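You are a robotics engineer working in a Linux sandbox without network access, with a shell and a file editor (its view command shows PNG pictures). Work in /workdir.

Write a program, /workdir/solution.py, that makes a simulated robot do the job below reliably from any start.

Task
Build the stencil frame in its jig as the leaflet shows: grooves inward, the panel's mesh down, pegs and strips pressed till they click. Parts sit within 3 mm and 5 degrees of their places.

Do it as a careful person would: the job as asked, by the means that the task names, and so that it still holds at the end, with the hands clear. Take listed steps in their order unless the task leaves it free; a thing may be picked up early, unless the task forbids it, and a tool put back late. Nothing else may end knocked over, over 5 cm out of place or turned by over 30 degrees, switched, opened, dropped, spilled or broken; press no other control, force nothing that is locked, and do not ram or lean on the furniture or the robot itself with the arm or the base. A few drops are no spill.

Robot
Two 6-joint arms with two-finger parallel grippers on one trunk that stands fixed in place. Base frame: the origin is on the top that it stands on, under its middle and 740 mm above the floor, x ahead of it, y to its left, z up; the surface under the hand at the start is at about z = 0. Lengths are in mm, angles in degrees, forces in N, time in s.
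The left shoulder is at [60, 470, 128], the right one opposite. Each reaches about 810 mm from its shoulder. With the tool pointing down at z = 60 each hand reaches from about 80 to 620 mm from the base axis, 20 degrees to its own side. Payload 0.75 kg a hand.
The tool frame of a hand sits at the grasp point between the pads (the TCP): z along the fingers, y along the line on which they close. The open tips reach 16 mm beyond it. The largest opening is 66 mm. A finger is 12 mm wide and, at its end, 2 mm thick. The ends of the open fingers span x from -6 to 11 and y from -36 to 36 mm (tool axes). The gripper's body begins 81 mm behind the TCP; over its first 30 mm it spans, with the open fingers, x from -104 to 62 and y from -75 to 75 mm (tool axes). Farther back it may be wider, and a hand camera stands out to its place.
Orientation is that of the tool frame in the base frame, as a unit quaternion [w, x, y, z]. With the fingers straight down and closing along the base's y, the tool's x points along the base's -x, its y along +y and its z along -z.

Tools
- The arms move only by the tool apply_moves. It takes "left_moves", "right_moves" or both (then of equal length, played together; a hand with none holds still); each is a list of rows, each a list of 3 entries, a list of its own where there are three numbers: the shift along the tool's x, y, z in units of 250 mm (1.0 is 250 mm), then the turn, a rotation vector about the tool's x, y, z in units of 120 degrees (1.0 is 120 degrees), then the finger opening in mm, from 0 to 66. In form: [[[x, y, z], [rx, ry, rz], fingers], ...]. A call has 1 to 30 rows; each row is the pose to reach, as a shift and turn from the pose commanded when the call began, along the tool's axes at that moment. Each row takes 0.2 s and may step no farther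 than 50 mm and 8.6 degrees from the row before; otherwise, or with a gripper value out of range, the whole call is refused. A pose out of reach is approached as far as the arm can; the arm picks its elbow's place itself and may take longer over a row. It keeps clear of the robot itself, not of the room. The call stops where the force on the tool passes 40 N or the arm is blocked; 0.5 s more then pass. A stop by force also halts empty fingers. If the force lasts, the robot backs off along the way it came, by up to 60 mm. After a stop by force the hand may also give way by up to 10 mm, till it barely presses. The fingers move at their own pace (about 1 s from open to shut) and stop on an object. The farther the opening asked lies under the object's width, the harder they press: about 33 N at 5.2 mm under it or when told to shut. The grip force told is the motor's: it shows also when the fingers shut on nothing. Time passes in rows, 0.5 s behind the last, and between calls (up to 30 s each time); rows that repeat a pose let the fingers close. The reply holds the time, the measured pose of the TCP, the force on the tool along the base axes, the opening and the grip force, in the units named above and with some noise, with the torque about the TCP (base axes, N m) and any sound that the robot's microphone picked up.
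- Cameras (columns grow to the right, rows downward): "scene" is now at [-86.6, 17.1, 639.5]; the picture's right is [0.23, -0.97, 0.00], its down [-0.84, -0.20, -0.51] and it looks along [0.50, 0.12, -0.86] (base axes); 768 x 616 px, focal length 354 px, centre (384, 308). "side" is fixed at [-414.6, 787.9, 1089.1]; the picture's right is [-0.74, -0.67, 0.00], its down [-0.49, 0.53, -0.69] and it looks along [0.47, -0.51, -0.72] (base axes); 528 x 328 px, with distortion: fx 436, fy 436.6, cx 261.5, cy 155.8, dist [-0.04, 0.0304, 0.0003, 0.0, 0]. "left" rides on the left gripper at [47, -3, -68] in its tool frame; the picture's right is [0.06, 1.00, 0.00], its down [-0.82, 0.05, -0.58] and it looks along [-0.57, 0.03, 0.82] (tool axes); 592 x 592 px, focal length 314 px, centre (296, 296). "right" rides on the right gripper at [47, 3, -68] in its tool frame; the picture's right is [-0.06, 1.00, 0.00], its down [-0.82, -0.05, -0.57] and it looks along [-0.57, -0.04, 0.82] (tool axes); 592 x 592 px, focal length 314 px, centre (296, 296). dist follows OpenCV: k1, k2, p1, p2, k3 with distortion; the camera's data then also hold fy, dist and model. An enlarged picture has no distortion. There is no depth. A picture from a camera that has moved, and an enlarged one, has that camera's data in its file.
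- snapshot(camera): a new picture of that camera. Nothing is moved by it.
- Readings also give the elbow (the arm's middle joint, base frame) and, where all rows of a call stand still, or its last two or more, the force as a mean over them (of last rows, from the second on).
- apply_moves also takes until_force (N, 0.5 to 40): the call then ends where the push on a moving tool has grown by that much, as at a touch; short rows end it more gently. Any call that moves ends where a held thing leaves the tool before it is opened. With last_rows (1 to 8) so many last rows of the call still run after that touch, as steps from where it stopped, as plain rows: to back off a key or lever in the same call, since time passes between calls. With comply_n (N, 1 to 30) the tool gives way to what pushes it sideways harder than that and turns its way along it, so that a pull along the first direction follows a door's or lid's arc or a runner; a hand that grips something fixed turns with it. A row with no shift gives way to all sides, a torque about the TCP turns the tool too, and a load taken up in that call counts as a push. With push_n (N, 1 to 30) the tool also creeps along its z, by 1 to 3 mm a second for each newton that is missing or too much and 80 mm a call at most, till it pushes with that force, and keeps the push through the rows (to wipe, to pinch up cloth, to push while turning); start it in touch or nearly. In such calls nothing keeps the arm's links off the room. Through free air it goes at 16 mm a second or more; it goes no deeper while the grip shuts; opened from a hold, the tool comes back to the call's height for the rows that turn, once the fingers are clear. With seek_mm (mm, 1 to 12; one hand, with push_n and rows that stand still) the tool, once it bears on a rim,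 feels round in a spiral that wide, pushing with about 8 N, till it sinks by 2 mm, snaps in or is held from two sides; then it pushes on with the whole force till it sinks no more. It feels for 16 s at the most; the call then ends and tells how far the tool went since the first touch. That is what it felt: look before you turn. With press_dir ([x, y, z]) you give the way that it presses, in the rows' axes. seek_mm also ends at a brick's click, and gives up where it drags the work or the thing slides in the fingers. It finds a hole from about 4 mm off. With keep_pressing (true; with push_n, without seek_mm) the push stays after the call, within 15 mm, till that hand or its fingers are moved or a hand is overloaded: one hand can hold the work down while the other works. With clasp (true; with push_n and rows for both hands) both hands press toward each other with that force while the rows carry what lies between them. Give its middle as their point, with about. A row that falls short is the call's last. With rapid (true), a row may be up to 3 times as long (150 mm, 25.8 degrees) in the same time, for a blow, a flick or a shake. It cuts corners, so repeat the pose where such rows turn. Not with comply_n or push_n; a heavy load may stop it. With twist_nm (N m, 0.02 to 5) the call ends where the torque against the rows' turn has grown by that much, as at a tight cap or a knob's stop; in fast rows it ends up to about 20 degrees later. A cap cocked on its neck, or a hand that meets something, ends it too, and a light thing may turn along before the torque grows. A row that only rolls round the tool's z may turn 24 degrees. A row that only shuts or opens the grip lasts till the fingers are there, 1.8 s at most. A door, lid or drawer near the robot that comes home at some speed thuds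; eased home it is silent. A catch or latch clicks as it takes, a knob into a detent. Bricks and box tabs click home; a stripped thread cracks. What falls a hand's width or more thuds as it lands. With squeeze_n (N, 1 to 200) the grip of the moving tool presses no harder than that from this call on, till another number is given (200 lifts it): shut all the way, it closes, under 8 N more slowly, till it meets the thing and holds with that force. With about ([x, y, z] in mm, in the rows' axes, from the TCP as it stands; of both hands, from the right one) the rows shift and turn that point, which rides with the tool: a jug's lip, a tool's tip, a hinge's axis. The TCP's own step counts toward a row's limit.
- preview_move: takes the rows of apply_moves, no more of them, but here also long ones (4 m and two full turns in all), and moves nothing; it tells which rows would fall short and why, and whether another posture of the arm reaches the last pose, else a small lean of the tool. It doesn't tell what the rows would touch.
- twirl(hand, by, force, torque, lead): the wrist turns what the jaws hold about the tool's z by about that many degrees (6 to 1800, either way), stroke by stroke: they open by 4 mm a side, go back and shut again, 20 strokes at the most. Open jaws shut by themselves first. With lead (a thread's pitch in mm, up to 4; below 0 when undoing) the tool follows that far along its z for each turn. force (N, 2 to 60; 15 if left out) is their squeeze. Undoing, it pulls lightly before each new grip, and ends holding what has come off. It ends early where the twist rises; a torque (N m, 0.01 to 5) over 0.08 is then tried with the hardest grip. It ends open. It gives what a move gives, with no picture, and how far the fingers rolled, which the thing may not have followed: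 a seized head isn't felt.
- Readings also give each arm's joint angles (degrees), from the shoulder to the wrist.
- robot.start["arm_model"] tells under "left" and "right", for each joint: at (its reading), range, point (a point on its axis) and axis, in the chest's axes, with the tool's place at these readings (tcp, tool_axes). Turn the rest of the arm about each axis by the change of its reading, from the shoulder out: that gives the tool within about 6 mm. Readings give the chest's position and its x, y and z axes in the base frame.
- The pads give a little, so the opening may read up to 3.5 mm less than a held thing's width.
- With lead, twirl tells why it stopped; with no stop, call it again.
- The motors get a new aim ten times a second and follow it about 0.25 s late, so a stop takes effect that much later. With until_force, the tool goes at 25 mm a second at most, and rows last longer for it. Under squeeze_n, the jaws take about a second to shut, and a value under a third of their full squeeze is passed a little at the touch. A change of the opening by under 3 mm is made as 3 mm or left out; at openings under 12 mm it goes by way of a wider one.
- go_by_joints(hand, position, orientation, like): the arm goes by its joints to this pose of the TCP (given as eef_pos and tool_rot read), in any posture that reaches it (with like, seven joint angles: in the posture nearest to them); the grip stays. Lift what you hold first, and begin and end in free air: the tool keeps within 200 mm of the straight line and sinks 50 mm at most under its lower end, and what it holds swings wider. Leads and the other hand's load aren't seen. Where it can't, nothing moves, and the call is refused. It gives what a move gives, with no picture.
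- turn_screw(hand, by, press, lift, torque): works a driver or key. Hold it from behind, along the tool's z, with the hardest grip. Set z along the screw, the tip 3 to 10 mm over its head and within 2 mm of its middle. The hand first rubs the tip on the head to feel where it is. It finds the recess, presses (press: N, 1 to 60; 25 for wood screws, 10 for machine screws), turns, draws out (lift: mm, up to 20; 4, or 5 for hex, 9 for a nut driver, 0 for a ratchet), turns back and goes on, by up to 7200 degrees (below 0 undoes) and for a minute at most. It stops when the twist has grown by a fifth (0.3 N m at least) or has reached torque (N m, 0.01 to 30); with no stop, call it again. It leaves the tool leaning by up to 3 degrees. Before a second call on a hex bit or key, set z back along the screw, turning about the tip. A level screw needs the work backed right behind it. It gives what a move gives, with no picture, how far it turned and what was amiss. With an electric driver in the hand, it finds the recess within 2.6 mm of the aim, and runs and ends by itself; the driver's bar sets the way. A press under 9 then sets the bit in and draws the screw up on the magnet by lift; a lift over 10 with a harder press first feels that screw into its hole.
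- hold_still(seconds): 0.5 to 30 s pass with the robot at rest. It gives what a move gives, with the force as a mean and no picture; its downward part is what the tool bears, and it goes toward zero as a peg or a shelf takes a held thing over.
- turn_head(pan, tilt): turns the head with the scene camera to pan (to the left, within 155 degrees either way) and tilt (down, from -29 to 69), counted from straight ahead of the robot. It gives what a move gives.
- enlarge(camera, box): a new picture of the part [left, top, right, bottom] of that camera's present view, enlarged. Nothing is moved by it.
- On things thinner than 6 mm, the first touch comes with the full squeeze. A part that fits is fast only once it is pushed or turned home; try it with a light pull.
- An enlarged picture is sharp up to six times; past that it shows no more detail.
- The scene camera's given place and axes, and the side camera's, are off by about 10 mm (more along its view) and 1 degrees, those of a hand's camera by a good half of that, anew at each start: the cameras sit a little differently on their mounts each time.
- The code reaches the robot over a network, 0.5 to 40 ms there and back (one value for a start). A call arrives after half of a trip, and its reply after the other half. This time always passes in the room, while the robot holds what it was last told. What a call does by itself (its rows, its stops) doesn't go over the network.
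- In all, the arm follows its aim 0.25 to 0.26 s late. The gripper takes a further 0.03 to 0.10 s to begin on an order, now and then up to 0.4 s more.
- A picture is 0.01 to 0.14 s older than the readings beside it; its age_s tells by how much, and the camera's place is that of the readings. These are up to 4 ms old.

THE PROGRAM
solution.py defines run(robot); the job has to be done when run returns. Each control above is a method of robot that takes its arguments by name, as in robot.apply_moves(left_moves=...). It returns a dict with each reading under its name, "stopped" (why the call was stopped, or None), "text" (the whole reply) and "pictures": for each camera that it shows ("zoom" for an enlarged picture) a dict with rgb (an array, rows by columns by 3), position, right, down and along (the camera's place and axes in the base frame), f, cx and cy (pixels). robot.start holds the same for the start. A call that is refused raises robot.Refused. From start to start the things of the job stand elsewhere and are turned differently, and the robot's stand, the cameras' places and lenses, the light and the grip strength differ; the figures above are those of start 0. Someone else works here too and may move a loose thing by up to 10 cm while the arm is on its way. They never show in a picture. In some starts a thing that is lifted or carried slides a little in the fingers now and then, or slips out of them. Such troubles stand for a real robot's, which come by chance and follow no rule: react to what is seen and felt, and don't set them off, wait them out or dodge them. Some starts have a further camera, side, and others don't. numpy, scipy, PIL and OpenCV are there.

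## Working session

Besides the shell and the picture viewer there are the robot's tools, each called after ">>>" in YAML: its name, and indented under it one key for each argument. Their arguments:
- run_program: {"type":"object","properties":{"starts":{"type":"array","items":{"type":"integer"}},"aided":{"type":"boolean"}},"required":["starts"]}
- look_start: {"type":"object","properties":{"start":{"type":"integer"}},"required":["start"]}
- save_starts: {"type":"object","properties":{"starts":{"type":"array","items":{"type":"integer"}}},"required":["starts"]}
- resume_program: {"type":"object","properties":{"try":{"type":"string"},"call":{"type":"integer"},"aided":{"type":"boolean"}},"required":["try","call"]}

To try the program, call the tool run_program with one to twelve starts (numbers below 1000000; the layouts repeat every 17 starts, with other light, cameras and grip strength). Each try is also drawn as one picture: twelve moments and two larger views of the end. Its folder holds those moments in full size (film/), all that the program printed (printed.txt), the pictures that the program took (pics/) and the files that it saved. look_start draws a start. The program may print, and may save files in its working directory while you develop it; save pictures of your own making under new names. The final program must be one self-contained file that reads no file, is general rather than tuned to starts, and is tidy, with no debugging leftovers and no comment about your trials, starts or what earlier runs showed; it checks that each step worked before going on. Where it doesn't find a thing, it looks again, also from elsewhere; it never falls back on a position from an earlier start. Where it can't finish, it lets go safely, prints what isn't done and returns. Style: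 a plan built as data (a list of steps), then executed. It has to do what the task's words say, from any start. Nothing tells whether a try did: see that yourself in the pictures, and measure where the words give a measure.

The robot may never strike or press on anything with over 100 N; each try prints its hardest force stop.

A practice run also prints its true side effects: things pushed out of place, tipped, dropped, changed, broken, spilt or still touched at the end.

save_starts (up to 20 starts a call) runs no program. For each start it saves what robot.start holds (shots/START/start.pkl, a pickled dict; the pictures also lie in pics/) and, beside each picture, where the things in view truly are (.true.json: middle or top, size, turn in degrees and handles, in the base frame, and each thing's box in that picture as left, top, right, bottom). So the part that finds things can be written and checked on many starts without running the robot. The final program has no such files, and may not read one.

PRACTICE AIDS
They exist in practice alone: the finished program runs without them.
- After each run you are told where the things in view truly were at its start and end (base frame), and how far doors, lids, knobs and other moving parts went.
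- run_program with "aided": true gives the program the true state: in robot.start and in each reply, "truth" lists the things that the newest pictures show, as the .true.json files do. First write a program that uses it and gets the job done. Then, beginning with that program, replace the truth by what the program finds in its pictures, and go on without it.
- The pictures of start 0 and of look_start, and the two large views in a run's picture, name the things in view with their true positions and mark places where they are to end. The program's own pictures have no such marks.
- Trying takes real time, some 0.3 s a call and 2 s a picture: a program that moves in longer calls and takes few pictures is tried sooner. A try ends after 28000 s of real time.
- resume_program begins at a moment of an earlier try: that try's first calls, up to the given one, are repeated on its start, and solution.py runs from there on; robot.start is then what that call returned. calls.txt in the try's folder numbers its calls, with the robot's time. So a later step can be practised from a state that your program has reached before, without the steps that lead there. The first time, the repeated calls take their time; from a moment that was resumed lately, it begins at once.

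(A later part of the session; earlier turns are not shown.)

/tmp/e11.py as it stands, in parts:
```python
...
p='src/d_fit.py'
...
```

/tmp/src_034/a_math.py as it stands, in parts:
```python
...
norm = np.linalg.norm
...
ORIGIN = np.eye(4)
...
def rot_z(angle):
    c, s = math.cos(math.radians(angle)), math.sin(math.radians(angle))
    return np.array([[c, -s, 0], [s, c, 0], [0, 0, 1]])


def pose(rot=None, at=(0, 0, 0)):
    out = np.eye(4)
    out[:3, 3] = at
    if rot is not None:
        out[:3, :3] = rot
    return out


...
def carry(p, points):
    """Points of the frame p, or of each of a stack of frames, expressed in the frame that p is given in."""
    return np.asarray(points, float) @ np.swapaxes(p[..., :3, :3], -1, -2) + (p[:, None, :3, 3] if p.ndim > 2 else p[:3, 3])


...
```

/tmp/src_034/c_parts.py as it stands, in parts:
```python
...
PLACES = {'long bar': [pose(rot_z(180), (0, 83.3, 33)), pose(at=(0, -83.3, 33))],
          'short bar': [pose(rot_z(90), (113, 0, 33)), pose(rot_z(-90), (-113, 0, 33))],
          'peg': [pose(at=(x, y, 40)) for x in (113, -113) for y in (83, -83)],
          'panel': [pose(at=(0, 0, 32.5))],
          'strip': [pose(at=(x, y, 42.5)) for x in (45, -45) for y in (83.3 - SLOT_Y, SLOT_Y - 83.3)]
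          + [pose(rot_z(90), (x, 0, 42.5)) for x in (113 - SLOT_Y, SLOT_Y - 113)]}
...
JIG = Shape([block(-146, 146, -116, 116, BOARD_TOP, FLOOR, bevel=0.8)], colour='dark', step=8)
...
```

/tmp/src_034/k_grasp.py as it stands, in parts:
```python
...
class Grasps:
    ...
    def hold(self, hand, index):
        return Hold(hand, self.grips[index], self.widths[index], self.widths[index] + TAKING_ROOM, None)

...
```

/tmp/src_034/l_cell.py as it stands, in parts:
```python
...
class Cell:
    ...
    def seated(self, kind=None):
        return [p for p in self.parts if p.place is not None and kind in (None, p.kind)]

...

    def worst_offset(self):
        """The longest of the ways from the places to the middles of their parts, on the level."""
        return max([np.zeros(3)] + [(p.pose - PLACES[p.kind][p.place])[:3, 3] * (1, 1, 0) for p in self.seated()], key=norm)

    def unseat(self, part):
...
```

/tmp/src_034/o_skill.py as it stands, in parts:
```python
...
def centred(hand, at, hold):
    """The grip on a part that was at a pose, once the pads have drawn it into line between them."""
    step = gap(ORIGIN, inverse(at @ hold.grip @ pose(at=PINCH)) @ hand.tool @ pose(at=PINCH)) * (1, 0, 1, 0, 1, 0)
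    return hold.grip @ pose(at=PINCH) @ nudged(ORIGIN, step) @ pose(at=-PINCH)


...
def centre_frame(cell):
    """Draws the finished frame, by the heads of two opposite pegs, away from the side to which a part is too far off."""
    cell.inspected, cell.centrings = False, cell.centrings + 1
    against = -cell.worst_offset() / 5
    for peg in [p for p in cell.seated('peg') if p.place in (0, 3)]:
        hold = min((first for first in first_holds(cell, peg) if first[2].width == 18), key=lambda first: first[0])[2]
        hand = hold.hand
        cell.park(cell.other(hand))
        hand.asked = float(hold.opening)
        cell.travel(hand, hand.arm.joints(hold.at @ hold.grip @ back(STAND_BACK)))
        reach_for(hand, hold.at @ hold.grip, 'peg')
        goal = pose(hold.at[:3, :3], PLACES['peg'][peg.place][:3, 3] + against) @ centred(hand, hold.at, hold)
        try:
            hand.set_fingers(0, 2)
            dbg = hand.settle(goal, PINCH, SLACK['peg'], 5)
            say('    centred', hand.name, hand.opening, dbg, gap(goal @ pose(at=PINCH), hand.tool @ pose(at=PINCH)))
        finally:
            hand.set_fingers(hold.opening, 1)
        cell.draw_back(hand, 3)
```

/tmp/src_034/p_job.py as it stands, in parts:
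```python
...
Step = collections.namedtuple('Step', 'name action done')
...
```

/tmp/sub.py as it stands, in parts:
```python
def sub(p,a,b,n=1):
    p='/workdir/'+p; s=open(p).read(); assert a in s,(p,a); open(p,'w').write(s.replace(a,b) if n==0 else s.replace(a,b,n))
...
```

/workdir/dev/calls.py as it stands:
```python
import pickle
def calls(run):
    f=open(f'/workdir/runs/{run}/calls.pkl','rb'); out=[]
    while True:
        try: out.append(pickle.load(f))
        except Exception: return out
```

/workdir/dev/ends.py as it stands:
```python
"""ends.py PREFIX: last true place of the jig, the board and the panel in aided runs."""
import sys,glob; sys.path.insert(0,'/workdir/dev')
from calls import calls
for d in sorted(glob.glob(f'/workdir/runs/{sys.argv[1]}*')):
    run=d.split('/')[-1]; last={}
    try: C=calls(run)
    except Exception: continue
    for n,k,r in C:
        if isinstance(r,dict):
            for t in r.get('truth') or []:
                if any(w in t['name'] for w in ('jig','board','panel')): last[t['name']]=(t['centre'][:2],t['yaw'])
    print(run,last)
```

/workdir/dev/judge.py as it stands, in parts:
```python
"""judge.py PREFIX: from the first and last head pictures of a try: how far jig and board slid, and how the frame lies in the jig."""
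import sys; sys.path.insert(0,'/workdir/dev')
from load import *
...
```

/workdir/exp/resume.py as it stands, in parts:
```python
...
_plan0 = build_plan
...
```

View /workdir/runs/036_start170/film.png

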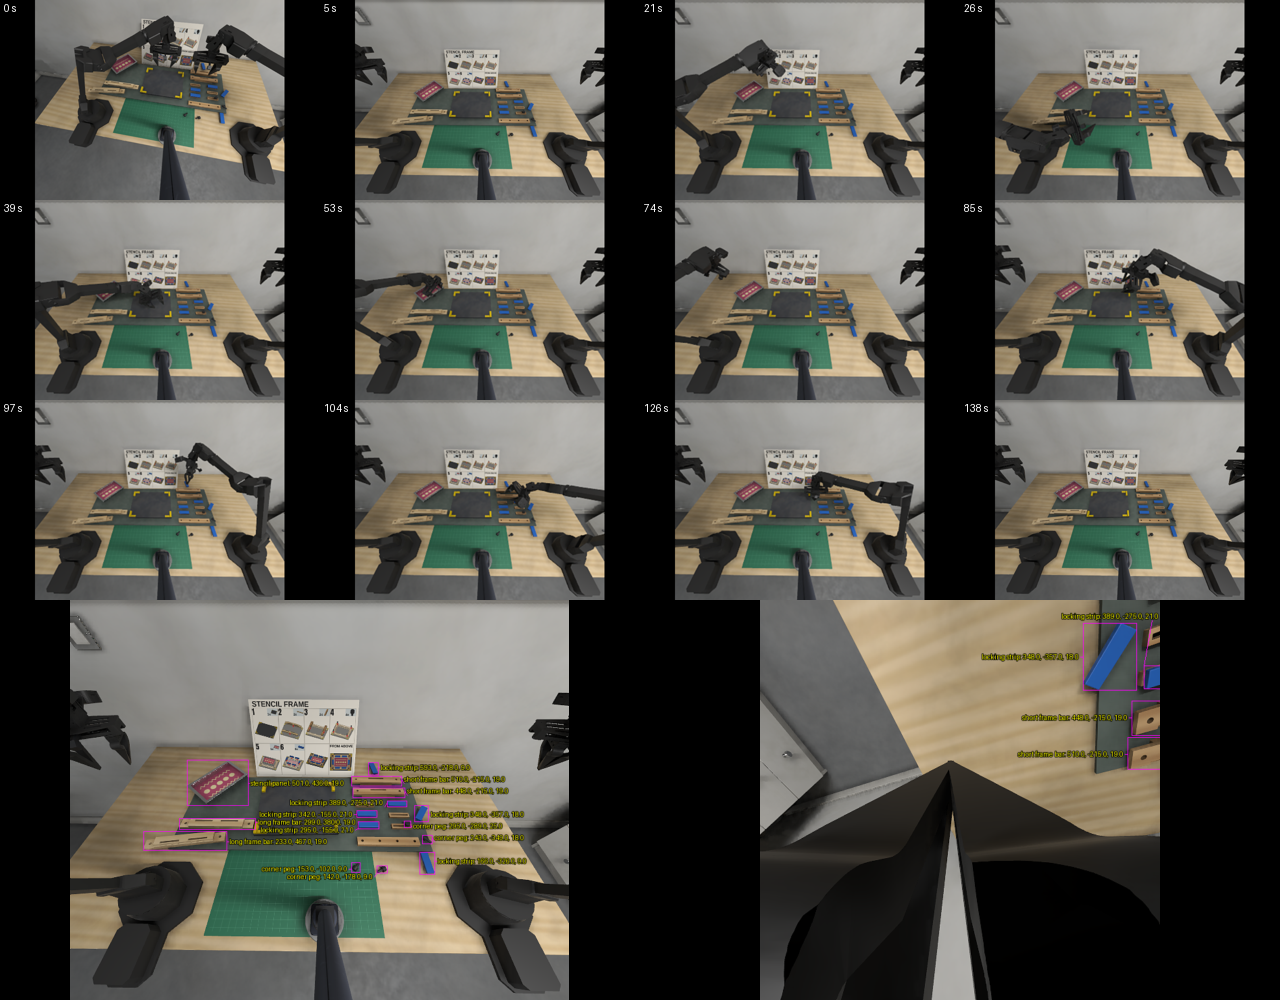

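```bash
cd /workdir && cp /tmp/final_034.py solution.py; python3 dev/ends.py 036; tail -3 runs/036_start170/out.txt
```

```text
036_start170 {'stencil panel': ([501.0, 436.0], -39.0), 'frame jig': ([370.0, 80.0], -90.0), 'frame parts board': ([370.0, 80.0], -90.0)}
  calibrated right 9
  calibrated right 9
END calls 80 clock 137.5 wall 123.29 cpu 21.81 MB 353
```

```bash
cd /workdir && cat src/m_plan.py; sed -n 72,112p src/l_cell.py
```

```text
# ---------------------------------------------------------------- where the parts go, and by which hands

LET_GO = {'long bar': 1.3, 'short bar': 1.3, 'peg': 5, 'panel': 10.5, 'strip': 3}       # height over its place at which a part is left


def free_places(cell, kind):
    return [i for i in cell.open_places(kind) if not any(Part(kind, PLACES[kind][i]).overlaps(p) for p in cell.loose())]


def seating(cell, kind, hand, grips, widths, room, leeway=0):
    """For each free place and each grip, the cost of setting the part down there and the opening to let it go."""
    return {i: standing(hand, shifted(PLACES[kind][i], LET_GO[kind] * UP) @ grips, widths, room, leeway) for i in free_places(cell, kind)}


def finishing(cell, kind, room):
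    """For each hand and grasp, the least cost of seating a part."""
    grasps, out = GRASPS[kind], {}
    for hand in cell.hands:
        costs = [costs for costs, _ in seating(cell, kind, hand, grasps.grips, grasps.widths, room).values()]
        out[hand] = grasps.best_alike(np.min(costs + [np.inf + grasps.costs], 0))
    return out


def attitudes(cell, part):
    """The poses by which a part may be taken, with their costs: a tilted strip rights itself between the pads."""
    at = part.pose
    if part.kind == 'peg':
        axis = at[:3, 2]
        level = unit(np.cross(UP if abs(axis[2]) < 0.9 else X, axis))
        return [(pose(np.c_[np.cross(level, axis), level, axis], at[:3, 3]), 0)]
    racked = at[2, 2] > 0.9 and norm(carry(inverse(cell.board), at[:3, 3])[:2] - RACK_SLOTS, axis=1).min() < 6
    rolls = (0, 10, -10, 20, -20) if part.kind == 'strip' and not racked else (0,)
    return [(at @ pose(at=4.5 * Z) @ pose(rot_x(roll)) @ pose(at=-4.5 * Z), abs(roll) / 5) for roll in rolls]


def first_holds(cell, part, leeway=0):
    """The cost, the number of the grasp and the hold for each way of picking a part up; shuffled where that has failed."""
    grasps, room, out = GRASPS[part.kind], cell.room(part), []
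    poses, extras = zip(*attitudes(cell, part))
    for hand in cell.hands:
        costs, openings = np.moveaxis([standing(hand, at @ grasps.grips, grasps.widths, room, leeway) for at in poses], 1, 0)
        costs = costs + np.array(extras)[:, None] + grasps.costs + leeway
        costs += cell.mishaps_near(part) * (cell.rng.uniform(0, 2) + cell.rng.uniform(0, 2, len(grasps.costs)))
        out += [(costs[k, i], i, Hold(hand, grasps.grips[i], grasps.widths[i], openings[k, i], poses[k]))
                for i, k in enumerate(costs.argmin(0)) if np.isfinite(costs[k, i])]
    return out if out or leeway else first_holds(cell, part, LEEWAY)


def plan_pick(cell, part, onward):
    """The first hold on a lying part: one from which it can go on to a place, if that is wanted and possible."""
    room, firsts = cell.room(part), first_holds(cell, part)
    if not firsts:
        raise Trouble(f'there is no way to take a {part.kind}')
    if onward:
        finish = finishing(cell, part.kind, room)
        _, holds = chain_of_holds(part.kind, [(c, finish[hold.hand][i], hold) for c, i, hold in firsts], finish, cell.hands, room)
        say('  pick', part.kind, part.pose[:3, 3], 'tilt', angle_between(part.pose[:3, 2], UP), 'cost', _, [(h.hand.name, float(h.width), float(h.opening), round(angle_between((h.at @ h.grip)[:3, 2], -UP))) for h in holds or ()])
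        if holds:
            return holds[0]
    return min(firsts, key=lambda first: first[0])[2]


def covered(cell, part):
    """Whether another part lies on this one."""
    return cell.room(part).terrain.clearance(carry(part.pose, part.shape.skin(5))) < -4 and any(
        other.pose[2, 3] > part.pose[2, 3] + 2 and other.touches(part, 2) for other in cell.loose())


def next_part(cell, kind):
    """The part to take next: any that strays in the jig, else the easiest of a kind, else one that is in its way."""
    def effort(part):
        return min((cost for cost, _, _ in first_holds(cell, part)), default=np.inf) + 6 * covered(cell, part) + 3 * cell.mishaps_near(part)

    strays = [p for p in cell.loose() if (np.abs(carry(p.pose, p.shape.skin(10))[:, :2]) < (131, 101)).all(1).any()]
    for parts in (strays, cell.loose(kind)):
        efforts = [effort(p) for p in parts]
        if np.isfinite(efforts).any():
            return parts[np.argmin(efforts)]
    nearest = [p for p in cell.loose() if any(p is not w and p.touches(w, 25) for w in cell.loose(kind)) and np.isfinite(effort(p))]
    if not nearest:
        for part in cell.loose(kind):
            if cell.examine(cell.nearer_hand(part.pose[:3, 3]), part) and not first_holds(cell, part):
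                cell.doubt(part)
        raise Trouble(f'there is no way to take a {kind}')
    return min(nearest, key=effort)


def resting_place(cell, hand):
    """A pose of the tool, and an opening, at which the part in a hand can be let go just over a bare spot of the table."""
    part, room, rng, count = hand.held, cell.room(), cell.rng, 12000
    turns = np.array([rot_z(yaw) @ RESTING[part.kind][i] @ rot_z(roll * (part.kind == 'peg')) @ hand.grip[:3, :3] for yaw, roll, i
                      in zip(*rng.uniform(0, 360, (2, count)), rng.integers(len(RESTING[part.kind]), size=count))])
    turns[::2] = Rotation.from_rotvec(rng.normal(0, 0.3, (count // 2, 3))).as_matrix() @ turns[::2]
    tools = np.tile(ORIGIN, (count, 1, 1))
    spots = rng.uniform((130, -150, 0), (600, 550, 0), (count, 3)) * (1, hand.side, 1)
    tools[:, :3, :3], tools[:, :3, 3] = turns, carry(cell.base, spots)
    tools = tools[tools[:, 2, 2] < -0.4]
    skins = carry(tools @ inverse(hand.grip), part.shape.skin(8 if part.kind in SMALL else 20))
    under = room.terrain.clearance(skins)
    lift = np.maximum(1.5 - under, 1 - room.for_fingers(tools, hand.width + 14, 4))
    uneven = [(room.wider(-m).clearance(skins[:, :, None]) - room.wider(m).clearance(skins[:, :, None])).max(1) > 1 for m in (14, 24, 35)]
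    bare = ~uneven[0] & (skins[..., 2].min(1) - under < BOARD_TOP + 1)
    tools, fall = shifted(tools, lift[:, None] * UP)[bare], (under + lift)[bare]
    costs, openings = standing(hand, tools, np.full(len(tools), hand.width), room)
    costs += 3 * np.sum(uneven, 0)[bare]
    poses = tools @ inverse(hand.grip)
    costs += fall / 2 + np.array([oddness(part.kind, at) for at in poses]) / 3 + 3 * (poses[:, 2, 2] < 0.9) * (part.kind != 'peg')
    costs[distance_from(room.posts(hand.arm), carry(poses, part.shape.box)) < 70] = np.inf
    costs += norm(carry(inverse(cell.base), poses[:, :3, 3])[:, :2] - (300, 0), axis=1) / 150
    if not np.isfinite(costs).any():
        raise Trouble(f'there is no room to put a {part.kind} down')
    return tools[costs.argmin()], openings[costs.argmin()]
        """Whether a part is well seen, no dark patch of the robot's feet, and not where two were seen in error."""
        on_a_foot = part.kind == 'peg' and around(part.pose[:3, 3] * (1, 1, 0), [(PEDESTALS, self.base)], 4)
        return part.score > SURE[part.kind] and not on_a_foot and sum(p.kind == part.kind and part.overlaps(p) for p in self.phantoms) < 2

    def bears_out(self, seen, part):
        """Whether what has been seen can be a part."""
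        return self.credible(seen) and not any(seen.overlaps(p) for p in self.lying(part))

    def bodies(self, but=None):
        return self.scenery + [p.body for p in self.lying(but)]

    def room(self, but=None):
        return Room(self.fixed.plus(p.body for p in self.lying(but)), self.table)

    def ground(self, but=None):
        """What loose parts may lie on."""
        bodies = [p.body for p in self.lying(but) if p.place is not None or p.kind not in SMALL]
        return Terrain().plus(self.station + bodies).grown(-3)

    def mishaps_near(self, part):
        return sum(norm(point - part.pose[:3, 3]) < 20 for point in self.mishaps)

    # -- getting about

    @staticmethod
    def parked(hand):
        return hand.nominal.joints(pose(rot_z(15 * hand.side) @ DOWN, (311, 537 * hand.side, 300)))

    def beside(self, hand):
        """The other hand's forearm, gripper and load."""
        other = self.other(hand)
        elbow, wrist, tool = other.arm.chain(other.q)
        load = [(other.held.shape, tool @ inverse(other.grip))] if other.held else []
        return [(FOREARM_SHAPE, pose(least_turn(UP, wrist - elbow), elbow))] + other.gripper() + load

    def draw_back(self, hand, rest=0):
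        """Takes a hand back along its fingers, as far as its joints and the tall things let it."""
        path = np.array([hand.q, *itertools.takewhile(lambda q: joint_room(q) > -5, hand.line(hand.tool @ back(STAND_BACK), 13))])
        beside = self.room().for_arm(hand.arm, path, hand.opening)[1]
        hand.follow(path[np.cumprod(beside >= min(beside[0], 0)) > 0], rest)
```

```bash
cd /workdir && grep -n -B8 -A22 "TROUBLE" runs/034_start146/out.txt | cut -c1-220; grep -n survey runs/034_start146/out.txt | cut -c1-700
```

```text
158-    push left 5 [-0.25  0.24  8.76] [4.6, -3.5, 11.7] False
159-    push left 9 [-0.25 -0.06  8.26] [10.3, -8.6, 21.0] False
160-    push left 13 [-0.41 -0.18  7.77] [7.4, -5.7, 24.8] False
161-  HEARD 371 snap
162-    push left 17 [-0.26 -0.52  4.  ] [11.2, -7.8, 26.8] True
163-    pressed True 0.0
164-STEP seat peg 4 373 624.6 442
165-  examine peg [  51.2  -334.91   15.94] [0. 0. 0. 0. 0. 0.] [0.0] []
166:TROUBLE seat peg 4 there is no way to take a peg 373 [('fit_part', 2671), ('next_part', 2147)]
167-    slid 1 0.78 [-0.08 -0.28  0.02]
168-    slid 1 0.83 [ 0.12  0.03 -0.01]
169-    there panel None 0.77 [-0.08  0.04 -0.09  0.01  0.01  0.02]
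170-    there strip None 0.94 [-0.05 -0.17  0.15 -0.07  0.12  0.08]
171-    there strip None 0.9 [-0.01 -0.03 -0.02 -0.01 -0.52 -0.38]
172-    there strip None 0.82 [-0.11 -0.22  0.17  0.09  0.26  0.28]
173-    there strip None 0.82 [ 0.01  0.02 -0.04  0.06  0.    0.02]
174-    there strip None 0.74 [ 0.06  0.03 -0.11 -0.09 -0.11 -0.  ]
175-    there strip None 0.87 [-0.22 -0.54  0.57 -0.38 -0.11 -0.08]
176-    bars []
177-  survey 7 [('panel', [-383, 87, 19], 0.76), ('strip', [200, -197, 8], 0.93), ('strip', [235, -28, 20], 0.9), ('strip', [399, 128, 18], 0.86), ('strip', [293, -216, 7], 0.81), ('strip', [435, -190, 8], 0.74), ('strip
178-STEP seat peg 4 382 628.9 503
179-  pick peg [315.83 -94.94  17.74] tilt 89.96 cost 8.56 [('right', 7.8, 17.8, 15), ('left', 18.0, 30.0, 56)]
180-    lying peg [-0.54  0.12 -0.46 -1.11 -1.37 -0.74] 0.71 #36@384
181-    reach 0.53 [ 0.4   0.02 -0.53 -0.13  0.09  0.03]
182-    close 7.8 6.3 33.6
183-    fit [ 0.65  0.28 -0.34 -0.43  0.97 -0.47] [(22, 0.82)] cam 0.0 rest 0 0.0 #37@391
184-  plan right inf 5.52 3 [('right', 6.3, 106), ('left', 18.0, 0)]
185-    fit [ 0.87  0.07 -1.39 -0.1   1.14 -0.11] [(23, 0.94), (60, 0.7)] cam 0.4 rest 652 0.66 #38@397
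186-    reach 1.08 [-0.2   1.06  0.18  0.11  0.37  0.06]
187-    close 18.0 16.4 32.6
188-    fit [ 0.62  0.48 -1.46  0.56  2.63  0.01] [(36, 0.94), (59, 0.88)] cam 0.4 rest 0 0.0 #39@405
3:  survey 0 [('long bar', [-300, -135, 19], 0.85), ('long bar', [-300, -71, 18], 0.78), ('short bar', [295, 78, 19], 0.79), ('short bar', [336, 239, 10], 0.6), ('panel', [-383, 87, 19], 0.76), ('strip', [200, -197, 8], 0.93), ('strip', [235, -28, 20], 0.9), ('strip', [399, 128, 18], 0.86), ('strip', [293, -216, 7], 0.81), ('strip', [435, -190, 8], 0.74), ('strip', [235, 19, 20], 0.89), ('peg', [152, -188, 8], 0.77), ('peg', [457, -124, 7], 0.71), ('peg', [403, -61, 18], 0.66), ('peg', [51, -335, 16], 0.55)]
177:  survey 7 [('panel', [-383, 87, 19], 0.76), ('strip', [200, -197, 8], 0.93), ('strip', [235, -28, 20], 0.9), ('strip', [399, 128, 18], 0.86), ('strip', [293, -216, 7], 0.81), ('strip', [435, -190, 8], 0.74), ('strip', [235, 19, 20], 0.89), ('peg', [316, -95, 18], 0.55)]
```

```bash
cd /workdir && cat exp/resume.py; cat /tmp/t_ex.py; cat src/g_hand.py; tail -30 runs/032_*/out.txt | cut -c1-200
```

```text
_survey0 = Cell.survey
def _survey(cell, view):
    if not cell.parts:
        names = {'long frame bar': 'long bar', 'short frame bar': 'short bar', 'stencil panel': 'panel', 'corner peg': 'peg', 'locking strip': 'strip'}
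        truth = cell.robot.snapshot(camera='scene')['truth']
        y0 = Y0
        for t in truth:
            kind = names.get(t['name'])
            for i, at in enumerate(PLACES.get(kind, ())):
                if norm(at[:3, 3] - (y0 - t['centre'][1], t['centre'][0] - 370, t['centre'][2])) < 4:
                    p = Part(kind, at); p.place, p.home = i, kind in SMALL; cell.parts.append(p)
    _survey0(cell, view)
Cell.survey = _survey
_plan0 = build_plan
def build_plan(cell):
    plan = _plan0(cell)
    return plan[:[s.name for s in plan].index(UNTIL) + 1]
UNTIL = 'press peg 4 till it clicks'
Y0 = 80
def build_plan(cell):
    plan = _plan0(cell)
    return plan[:-1] + [plan[-1]._replace(done=lambda: cell.centrings > 1)]
# ---------------------------------------------------------------- driving one arm

SAG = np.array([0, 0.21, 0.12, 0.65, 0.5, 0])               # degrees for each N m of the arm's weight
STICKING = np.array([0.18, 0.62, 0.58, 0.2, 0.3, 0.27])     # degrees that a joint trails its command
SCATTER = np.array([0.1, 0.14, 0.2, 0.15, 0.18, 0.18])      # how exactly a joint goes where it is sent
STIFFNESS = np.array([3.3, 3.3, 4.1, 1.5, 1.5, 0.8])        # N m for each degree
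JOINT_SETS = np.array(list(itertools.product((False, True), repeat=6)))[1:]
WIDE = 66.0
STAND_BACK = 55     # a gripper comes and goes along its fingers for so many mm


def back(distance):
    """A move of the tool backward along its fingers."""
    return pose(at=(0, 0, -distance))


class Trouble(Exception):
    """A step did not go as planned."""


class Hand:
    """One arm: keeps track of its command, and makes up for the sag and friction of its joints."""

    def __init__(self, robot, name):
        self.robot, self.name = robot, name
        self.side = 1 if name == 'left' else -1
        self.signs = np.array([-1, 1, 1, -1, 1, -1]) if name == 'left' else np.ones(6)
        self.nominal = self.arm = Arm(self.side)
        self.told_mount = self.nominal.mount        # the camera's place on the hand, as its pictures tell it
        self.learnt = np.zeros((2, 6))
        self.sightings, self.tint = [], np.ones(3)
        self.held, self.grip = None, ORIGIN         # the part in the fingers, and the tool's pose in that part's frame
        self.width = 0                              # the opening at which it was gripped
        self.clicked = False
        self.read(robot.start)
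        self.asked = WIDE if self.opening > 60 else float(self.opening)
        self.command, self.sure = self.nominal.tool(self.q), False

    def read(self, reply):
        """Takes the joint angles that agree best with all readings."""
        self.reply = reply
        q = np.delete(reply[self.name + '_joint angles'], 2) * self.signs
        told = pose(Rotation.from_quat(np.roll(reply[self.name + '_tool_rot'], -1)).as_matrix(), reply[self.name + '_eef_pos'])
        trust = np.array([1, 1, 1, 1.2, 1.2, 1.2])
        rows = np.vstack([self.nominal.slopes(q) * trust[:, None], 1.6 * np.eye(6)])
        self.q = q + np.linalg.lstsq(rows, np.r_[gap(self.nominal.tool(q), told) * trust, np.zeros(6)], rcond=None)[0]
        self.opening = reply[self.name + '_grip_width']
        self.clicked |= any(word in str(reply.get('heard')) for word in ('snap', 'click'))

    @property
    def tool(self):
        return self.arm.tool(self.q)

    def gripper(self):
        """The shapes of the gripper, each with its pose."""
        return [(fingers_at(round(self.opening * 2) * 5), self.tool), (PALM, self.tool)]

    def picture(self, zoom=1):
        """A view from the hand's camera, at the place where the arm's model puts it."""
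        if zoom == 1:
            picture = self.robot.snapshot(camera=self.name)['pictures'][self.name]
            self.picture_size = np.array(picture['rgb'].shape[1::-1])
        else:
            box = np.outer((1 - 1 / zoom, 1 + 1 / zoom), self.picture_size / 2).astype(int)
            picture = self.robot.enlarge(camera=self.name, box=box.ravel().tolist())['pictures']['zoom']
        view = View(picture, tint=self.tint)
        self.q = self.nominal.joints(view.told @ inverse(self.told_mount))
        view.posture, view.camera = self.q, self.tool @ self.arm.mount
        view.hiding = [(self.gripper()[0][0], inverse(self.arm.mount), 1.5)]
        return view

    def gauge_mount(self):
        """Compares the readings of the arm at rest with the place that its camera tells."""
        mounts = []
        for _ in range(5):
            self.read(self.robot.hold_still(seconds=0.5))
            mounts.append(inverse(self.nominal.tool(self.q)) @ self.picture().told)
        self.told_mount = nudged(mounts[0], gap(mounts[0], np.array(mounts)).mean(0))
        self.read(self.reply)

    def trail(self, q, way):
        """How far the joints end from their command after going up (1), down (-1) or nowhere (0)."""
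        weight = self.nominal.weight_on_joints(q)
        sticking = STICKING + np.abs(weight) * (0, 0.087, 0, 0.1, 0.1, 0)
        return SAG * weight - way * sticking + (self.learnt[0] * (1 - way) + self.learnt[1] * (1 + way)) / 2

    def learn(self, goal, way, gain):
        miss = np.clip(self.q - goal, -1, 1)
        self.learnt = np.clip(self.learnt + gain * miss * [way < 0, way > 0], -1, 1)

    def anchor(self, q):
        """Goes to a posture in free air by a call that leaves no doubt about the command."""
        command = self.nominal.tool(q)
        self.read(self.robot.go_by_joints(hand=self.name, position=command[:3, 3].tolist(),
                                          orientation=np.roll(Rotation.from_matrix(command[:3, :3]).as_quat(), 1).tolist(),
                                          like=np.insert(q * self.signs, 2, 0).tolist()))
        self.command, self.sure = command, not self.reply['stopped']

    def make_sure(self):
        if not self.sure:
            with contextlib.suppress(self.robot.Refused):
                self.anchor(self.q - self.trail(self.q, 0))

    def send(self, commands):
        """Plays commanded joint angles, one set a row. Tells whether they ran to their end."""
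        if not np.isfinite(commands).all():
            raise Trouble(f'the {self.name} arm cannot reach there')
        poses = [self.command]
        for goal in self.nominal.tool(np.array(commands)):
            step = gap(poses[-1], goal)
            count = math.ceil(max(norm(step[:3]) / 48, norm(step[3:]) / 8.2, 1))
            poses += [nudged(poses[-1], step * (i + 1) / count) for i in range(count)]
        for first in range(1, len(poses), 21):
            batch = np.array(poses[first:first + 21])
            rows = [[(s[:3, 3] / 250).tolist(), (turn_vec(s[:3, :3]) / 120).tolist(), self.asked]
                    for s in inverse(self.command) @ batch]
            self.read(self.robot.apply_moves(**{self.name + '_moves': rows}))
            self.command, cut_short = batch[-1], self.reply['stopped'] or 'out of reach' in self.reply['text']
            if cut_short:
                say('  SHORT', self.robot.n, self.q) if not self.reply['stopped'] else 0
                self.command, self.sure = self.nominal.tool(self.q - self.trail(self.q, 0)), False
            if self.held and abs(self.opening - self.width) > 4:
                raise Trouble(f'the {self.held.kind} has slipped in the fingers')
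            if cut_short:
                return False
        return True

    def follow(self, path, rest=0):
        """Takes the joints through the postures of a path, one a row."""
        path = np.array(path)
        moves = np.diff(np.vstack([self.q, path]), axis=0)
        ways = np.sign(moves) * (np.abs(np.cumsum(moves[::-1], 0)[::-1]) + np.abs(np.cumsum(moves, 0)) > 0.2)
        commands = path - self.trail(path, ways)
        done = self.send(list(commands) + [commands[-1]] * rest)
        if done and np.abs(self.q - path[-1]).max() < 1.5:
            self.learn(path[-1], ways[-1], 0.3)
        return done

    def line(self, goal, step=25):
        """The postures along the straight way to a pose of the tool, slowing toward its end."""
        way = gap(self.tool, goal)
        count = math.ceil(max(norm(way[:3]) / step, norm(way[3:]) / 5, 1)) + 1
        shares = np.minimum((np.arange(count) + 1) / (count - 0.7), 1)
        return self.arm.joints(np.array([nudged(self.tool, way * share) for share in shares]))

    def slide(self, goal, step=25, rest=0):
        path = self.line(goal, step) if np.isfinite(goal).all() else None
        if path is None or joint_room(path).min() < -8:
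            raise Trouble(f'the {self.name} arm cannot go that way')
        return self.follow(path, rest)

    def creep(self, command, rows):
        """Changes the commanded joint angles evenly over some rows."""
        start = self.nominal.joints(self.command)
        return self.send([start + (command - start) * min(i / rows, 1) for i in range(1, rows + 2)])

    def ease(self, step, rows):
        """Turns some joints slowly by a step, and leaves the others where they stick."""
        goal = self.q + step - self.trail(self.q + step, np.sign(step))
        return self.creep(np.where(step != 0, goal, self.nominal.joints(self.command)), rows)

    def bear_down(self, tool, point, forces, lowest, leeway):
        """Pushes a point of the tool down, ever harder, till it clicks, is low enough or slides off. Gives the height reached."""
        for force in forces:
            astray = carry(self.tool, point) - carry(tool, point)
            if norm(astray[:2]) > leeway:
                break
            aim = self.arm.joints(shifted(tool, np.r_[astray[:2] / 2, min(astray[2], 0)]))
            bend = -np.degrees(self.arm.slopes(aim, point)[2]) / 1000 * force / STIFFNESS
            before = carry(self.tool, point)[2]
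            went = self.creep(aim + bend - self.trail(aim, np.clip(bend / 0.2, -1, 1)), 3)
            say('    push', self.name, force, carry(self.tool, point) - (*carry(tool, point)[:2], lowest), self.reply[self.name + '_ft_force'], self.clicked)
            if not went:
                return before
            if self.clicked or carry(self.tool, point)[2] < lowest:
                break
        reached = carry(self.tool, point)[2]
        self.creep(self.q - self.trail(self.q, 0), 2)
        return reached

    def set_fingers(self, opening, rest=0):
        self.asked = float(np.clip(opening, 0, WIDE))
        return self.send([self.nominal.joints(self.command)] * (1 + rest))

    def settle(self, goal, point, slack, tries=10):
        """Brings a point of the tool to its goal by the fewest and finest joints. Gives what is left, in slacks; inf if blocked."""
        for attempt in range(tries + 1):
            miss = gap(self.tool @ pose(at=point), goal @ pose(at=point)) / slack
            left = max(norm(miss[:2]), np.abs(miss[2:]).max())
            if norm((miss * slack)[:3]) > 12:
                say('  FAR', miss * slack)
                return math.inf
            if left < 1 + 0.1 * attempt or attempt == tries:
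                return left
            slopes = self.arm.slopes(self.q, point) / np.array(slack)[:, None]
            best = math.inf, np.zeros(6)
            for used in JOINT_SETS:
                step = np.zeros(6)
                step[used] = np.linalg.lstsq(slopes[:, used], miss, rcond=None)[0]
                cost = norm(miss - slopes @ step) ** 2 + 0.4 * norm(slopes * SCATTER * used) ** 2
                if cost < best[0] and np.abs(step).max() < 4:
                    best = cost, step
            aim, way = self.q + best[1], np.sign(best[1])
            if not self.send([aim - self.trail(aim, way)] * 3):
                return math.inf
            self.learn(aim, way, 0.5)
    there long bar 1 0.78 [-0.07 -0.9   0.    0.11 -0.01  0.28]
    there short bar 1 0.84 [-0.59 -0.92  0.    0.07 -0.03 -0.02]
    there panel 0 0.85 [-0.24 -0.3  -0.02  0.1  -0.02  0.01]
    there strip 4 0.81 [ 0.14  0.28 -0.41  0.42  0.34  0.06]
    there strip 1 0.91 [-0.21  0.34 -0.67  0.86  0.69  0.37]
    there strip 0 0.92 [-0.13  0.53 -0.56  0.4   0.57  0.27]
    there strip 5 0.86 [-1.06  0.07 -0.47  0.26  0.57  0.06]
    there strip 2 0.76 [-0.18  0.12 -0.03  0.56  1.18  1.04]
    there strip 3 0.74 [-0.75  0.88 -1.71  1.42 -1.26 -0.36]
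STEP centre the frame in the jig 111 1670.4 411
    reach 0.55 [-0.54  0.05  0.44  0.12  0.08 -0.06]
    centred right 16.1 0.78 [-0.26  0.39  0.    0.02 -0.02 -0.06]
    reach 0.62 [ 0.34 -0.52 -0.05 -0.1   0.25 -0.13]
    centred left 16.3 0.7 [-0.21  0.36 -0.73 -0.51 -0.48 -0.59]
STEP clear the hands and look the frame over 125 1700.8 411
    slid 1 0.79 [-0.03 -0.36  0.03]
    slid 1 0.87 [0.09 0.01 0.  ]
  gauged [-0.1   0.57  0.  ] [array([0.07, 0.57]), array([-0.1 ,  0.35]), array([-0.1 ,  0.57]), array([0.07, 0.35]), array([-0.11,  0.37])]
    there long bar 0 0.99 [-0.1  -0.89  0.02 -0.06  0.03 -0.21]
    there short bar 0 0.94 [ 0.28 -0.74 -0.04  0.1  -0.02 -0.05]
    there long bar 1 0.75 [ 0.06 -0.83 -0.    0.09 -0.    0.14]
    there short bar 1 0.81 [-0.51 -1.06  0.06  0.25 -0.06 -0.02]
    there panel 0 0.85 [-0.18 -0.29 -0.02  0.09 -0.01 -0.01]
    there strip 4 0.81 [ 0.2   0.16 -0.63  0.4   0.51  0.04]
    there strip 1 0.91 [ 0.01  0.32 -0.72  0.88  0.58  0.13]
    there strip 0 0.91 [-0.24  0.01 -0.27  0.79  0.57  0.16]
    there strip 5 0.86 [-1.    0.23 -0.39  0.13  0.68  0.14]
    there strip 2 0.79 [-0.38  0.24 -0.07  0.66  1.04  0.81]
    there strip 3 0.76 [ 0.08 -0.09  0.25  1.07  0.43  0.37]
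END calls 134 clock 1704.2 wall 180.28 cpu 20.97 MB 411
```

```bash
cd /workdir && cat > /tmp/e17.py <<'EOF'
import sys; sys.path.insert(0,'/workdir/dev')
from sub import sub
sub('src/l_cell.py','''    def worst_offset(self):
        """The longest of the ways from the places to the middles of their parts, on the level."""
        return max([np.zeros(3)] + [(p.pose - PLACES[p.kind][p.place])[:3, 3] * (1, 1, 0) for p in self.seated()], key=norm)
''','''    def first_stand(self):
        """Where the jig stood at first, if it has only crept a little since; else where it stands."""
        return self.table if norm(carry(self.table, JIG.box) - JIG.box, axis=1).max() < 4.5 else ORIGIN

    def worst_offset(self):
        """The longest of the ways, on the level, from the places to the middles of their parts; the jig's creep counts for less."""
        return max([np.zeros(3)] + [(p.pose - jig @ PLACES[p.kind][p.place])[:3, 3] * (weight, weight, 0) for p in self.seated()
                                    for jig, weight in ((ORIGIN, 1), (self.first_stand(), 0.8))], key=norm)
''')
sub('src/o_skill.py','''        goal = pose(hold.at[:3, :3], PLACES['peg'][peg.place][:3, 3] + against) @ centred(hand, hold.at, hold)
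''','''        place = cell.first_stand() @ PLACES['peg'][peg.place]
        goal = pose(hold.at[:3, :3], place[:3, 3] + against) @ centred(hand, hold.at, hold)
''')
EOF
python3 /tmp/e17.py; cat > /tmp/t_ex.py <<'EOF'
Y0 = 80
def build_plan(cell):
    plan = _plan0(cell)
    def creep():
        cell.table = pose(rot_z(0.13), (0.8, 3.0, 0)); cell.crept = True
    return plan[:3] + [Step('creep', creep, lambda: hasattr(cell, 'crept'))] + plan[3:]
EOF
python3 dev/build.py exp/resume.py /tmp/t_ex.py exp/log.py
```

```text
2928 lines
```

>>> resume_program:
  try: "035_start170"
  call: 757
  aided: true

```text
start 170: the program ran to its end; ended at 1487 s after 147 calls; force stops 0; side effects: none; picture: runs/037_start170/film.png
truly, at the start (base frame, mm): long frame bar middle [233.0, 467.0, 19.0], turned 97.0 degrees; short frame bar middle [448.0, -215.0, 19.0], turned -90.0 degrees; long frame bar middle [299.0, 380.0, 19.0], turned -90.0 degrees; short frame bar middle [510.0, -215.0, 19.0], turned -90.0 degrees; stencil panel middle [501.0, 436.0, 19.0], turned -39.0 degrees; corner peg middle [153.0, -102.0, 9.0], turned 139.0 degrees; corner peg middle [142.0, -178.0, 9.0], turned -147.0 degrees; corner peg middle [243.0, -349.0, 18.0], turned 122.0 degrees; corner peg middle [295.0, -289.0, 25.0], turned -106.0 degrees; locking strip middle [295.0, -155.0, 21.0], turned -90.0 degrees; locking strip middle [348.0, -357.0, 18.0], turned 144.0 degrees; locking strip middle [342.0, -155.0, 21.0], turned -90.0 degrees; locking strip middle [593.0, -218.0, 9.0], turned -170.0 degrees; locking strip middle [166.0, -326.0, 9.0], turned 2.0 degrees; locking strip middle [389.0, -275.0, 21.0], turned -90.0 degrees; frame jig middle [370.0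, 80.0, 21.0], turned -90.0 degrees
truly, at the end (base frame, mm): long frame bar middle [453.0, 81.0, 33.0], turned 90.0 degrees; short frame bar middle [369.0, -32.0, 33.0], turned 1.0 degrees; long frame bar middle [287.0, 80.0, 33.0], turned -90.0 degrees; short frame bar middle [371.0, 193.0, 33.0], turned -180.0 degrees; stencil panel middle [370.0, 81.0, 33.0], turned 90.0 degrees; corner peg middle [453.0, 194.0, 41.0], turned 89.0 degrees; corner peg middle [288.0, 193.0, 40.0], turned 99.0 degrees; corner peg middle [286.0, -33.0, 41.0], turned -143.0 degrees; corner peg middle [452.0, -32.0, 41.0], turned -8.0 degrees; locking strip middle [293.0, 125.0, 44.0], turned 90.0 degrees; locking strip middle [369.0, -27.0, 44.0], turned -180.0 degrees; locking strip middle [448.0, 126.0, 44.0], turned -90.0 degrees; locking strip middle [371.0, 188.0, 44.0], turned 0.0 degrees; locking strip middle [448.0, 36.0, 44.0], turned -90.0 degrees; locking strip middle [292.0, 35.0, 44.0], turned 90.0 degrees
The frame is built.
```

```bash
cd /workdir && grep -v "there " runs/037_start170/out.txt | tail -32 | cut -c1-220; grep -n "first_stand" src/*.py; ls runs | tail -3
```

```text
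  calibrated left 9
  calibrated left 8
  calibrated left 9
STEP calibrate the right arm 44 1338.4 304
  calibrated right 9
  calibrated right 9
  calibrated right 9
  calibrated right 9
STEP creep 76 1394.6 309
STEP clear the hands and look the frame over 76 1394.6 309
    slid 1 0.8 [-0.05 -0.16  0.02]
    slid 1 0.89 [ 0.12 -0.06  0.02]
  gauged [ 0.16 -3.23  0.  ] [array([ 0.82, -1.08]), array([ 1.04, -1.08]), array([ 1.04, -0.78]), array([ 0.82, -0.78]), array([ 0.42, -0.86])]
STEP centre the frame in the jig 82 1394.6 349
    reach 0.64 [-0.37 -0.52 -0.3  -0.17 -0.05  0.04]
    centred left 16.2 3.55 [ 0.15 -2.12 -0.54  1.06  0.36 -0.26]
    reach 0.39 [-0.19 -0.14 -0.39  0.09 -0.14 -0.07]
    centred right 16.2 6.25 [-2.18 -3.05 -0.06  2.18 -0.57 -5.03]
STEP clear the hands and look the frame over 108 1437.0 349
    slid 1 0.8 [-0.11  0.13  0.06]
    slid 1 0.88 [0.11 0.04 0.02]
  gauged [-0.78  2.35  0.  ] [array([-0.77,  0.29]), array([0.74, 0.3 ]), array([0.73, 2.36]), array([-0.78,  2.35]), array([-0.64,  1.19])]
STEP centre the frame in the jig 115 1440.9 349
    reach 0.49 [ 0.11  0.48 -0.17 -0.05 -0.03 -0.11]
    centred left 16.2 1.39 [-0.61 -0.57 -0.1   0.28  0.09  0.42]
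    reach 0.83 [ 0.43 -0.11 -0.83 -0.15 -0.12  0.01]
    centred right 16.2 2.59 [-1.23 -0.95 -0.08  1.12 -1.04 -3.46]
STEP clear the hands and look the frame over 140 1482.5 349
    slid 1 0.8 [-0.09  0.12  0.05]
    slid 1 0.89 [0.12 0.09 0.02]
  gauged [-1.17 -2.06  0.  ] [array([-0.85,  0.17]), array([0.38, 0.17]), array([0.38, 1.85]), array([-0.86,  1.85]), array([-0.71,  0.9 ])]
END calls 147 clock 1486.5 wall 257.7 cpu 23.64 MB 349
src/l_cell.py:55:    def first_stand(self):
src/l_cell.py:62:                                    for jig, weight in ((ORIGIN, 1), (self.first_stand(), 0.8))], key=norm)
src/o_skill.py:374:        place = cell.first_stand() @ PLACES['peg'][peg.place]
035_start170
036_start170
037_start170
```

```bash
cd /workdir && cat > /tmp/e18.py <<'EOF'
import sys; sys.path.insert(0,'/workdir/dev')
from sub import sub
sub('src/l_cell.py','''    def first_stand(self):
        """Where the jig stood at first, if it has only crept a little since; else where it stands."""
        return self.table if norm(carry(self.table, JIG.box) - JIG.box, axis=1).max() < 4.5 else ORIGIN

    def worst_offset(self):
        """The longest of the ways, on the level, from the places to the middles of their parts; the jig's creep counts for less."""
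        return max([np.zeros(3)] + [(p.pose - jig @ PLACES[p.kind][p.place])[:3, 3] * (weight, weight, 0) for p in self.seated()
                                    for jig, weight in ((ORIGIN, 1), (self.first_stand(), 0.8))], key=norm)
''','''    def worst_offset(self):
        """The longest of the ways, on the level, from the places to the middles of their parts; a slight creep of the jig counts in."""
        crept = norm(carry(self.table, JIG.box) - JIG.box, axis=1).max()
        stands = [(ORIGIN, 1)] + [(self.table, 0.8)] * int(crept < 2.7)
        return max([np.zeros(3)] + [(p.pose - jig @ PLACES[p.kind][p.place])[:3, 3] * (weight, weight, 0)
                                    for p in self.seated() for jig, weight in stands], key=norm)
''')
sub('src/o_skill.py','''        place = cell.first_stand() @ PLACES['peg'][peg.place]
        goal = pose(hold.at[:3, :3], place[:3, 3] + against) @ centred(hand, hold.at, hold)
''','''        goal = pose(hold.at[:3, :3], PLACES['peg'][peg.place][:3, 3] + against) @ centred(hand, hold.at, hold)
''')
EOF
python3 /tmp/e18.py; python3 dev/build.py exp/log.py
```

```text
2897 lines
```

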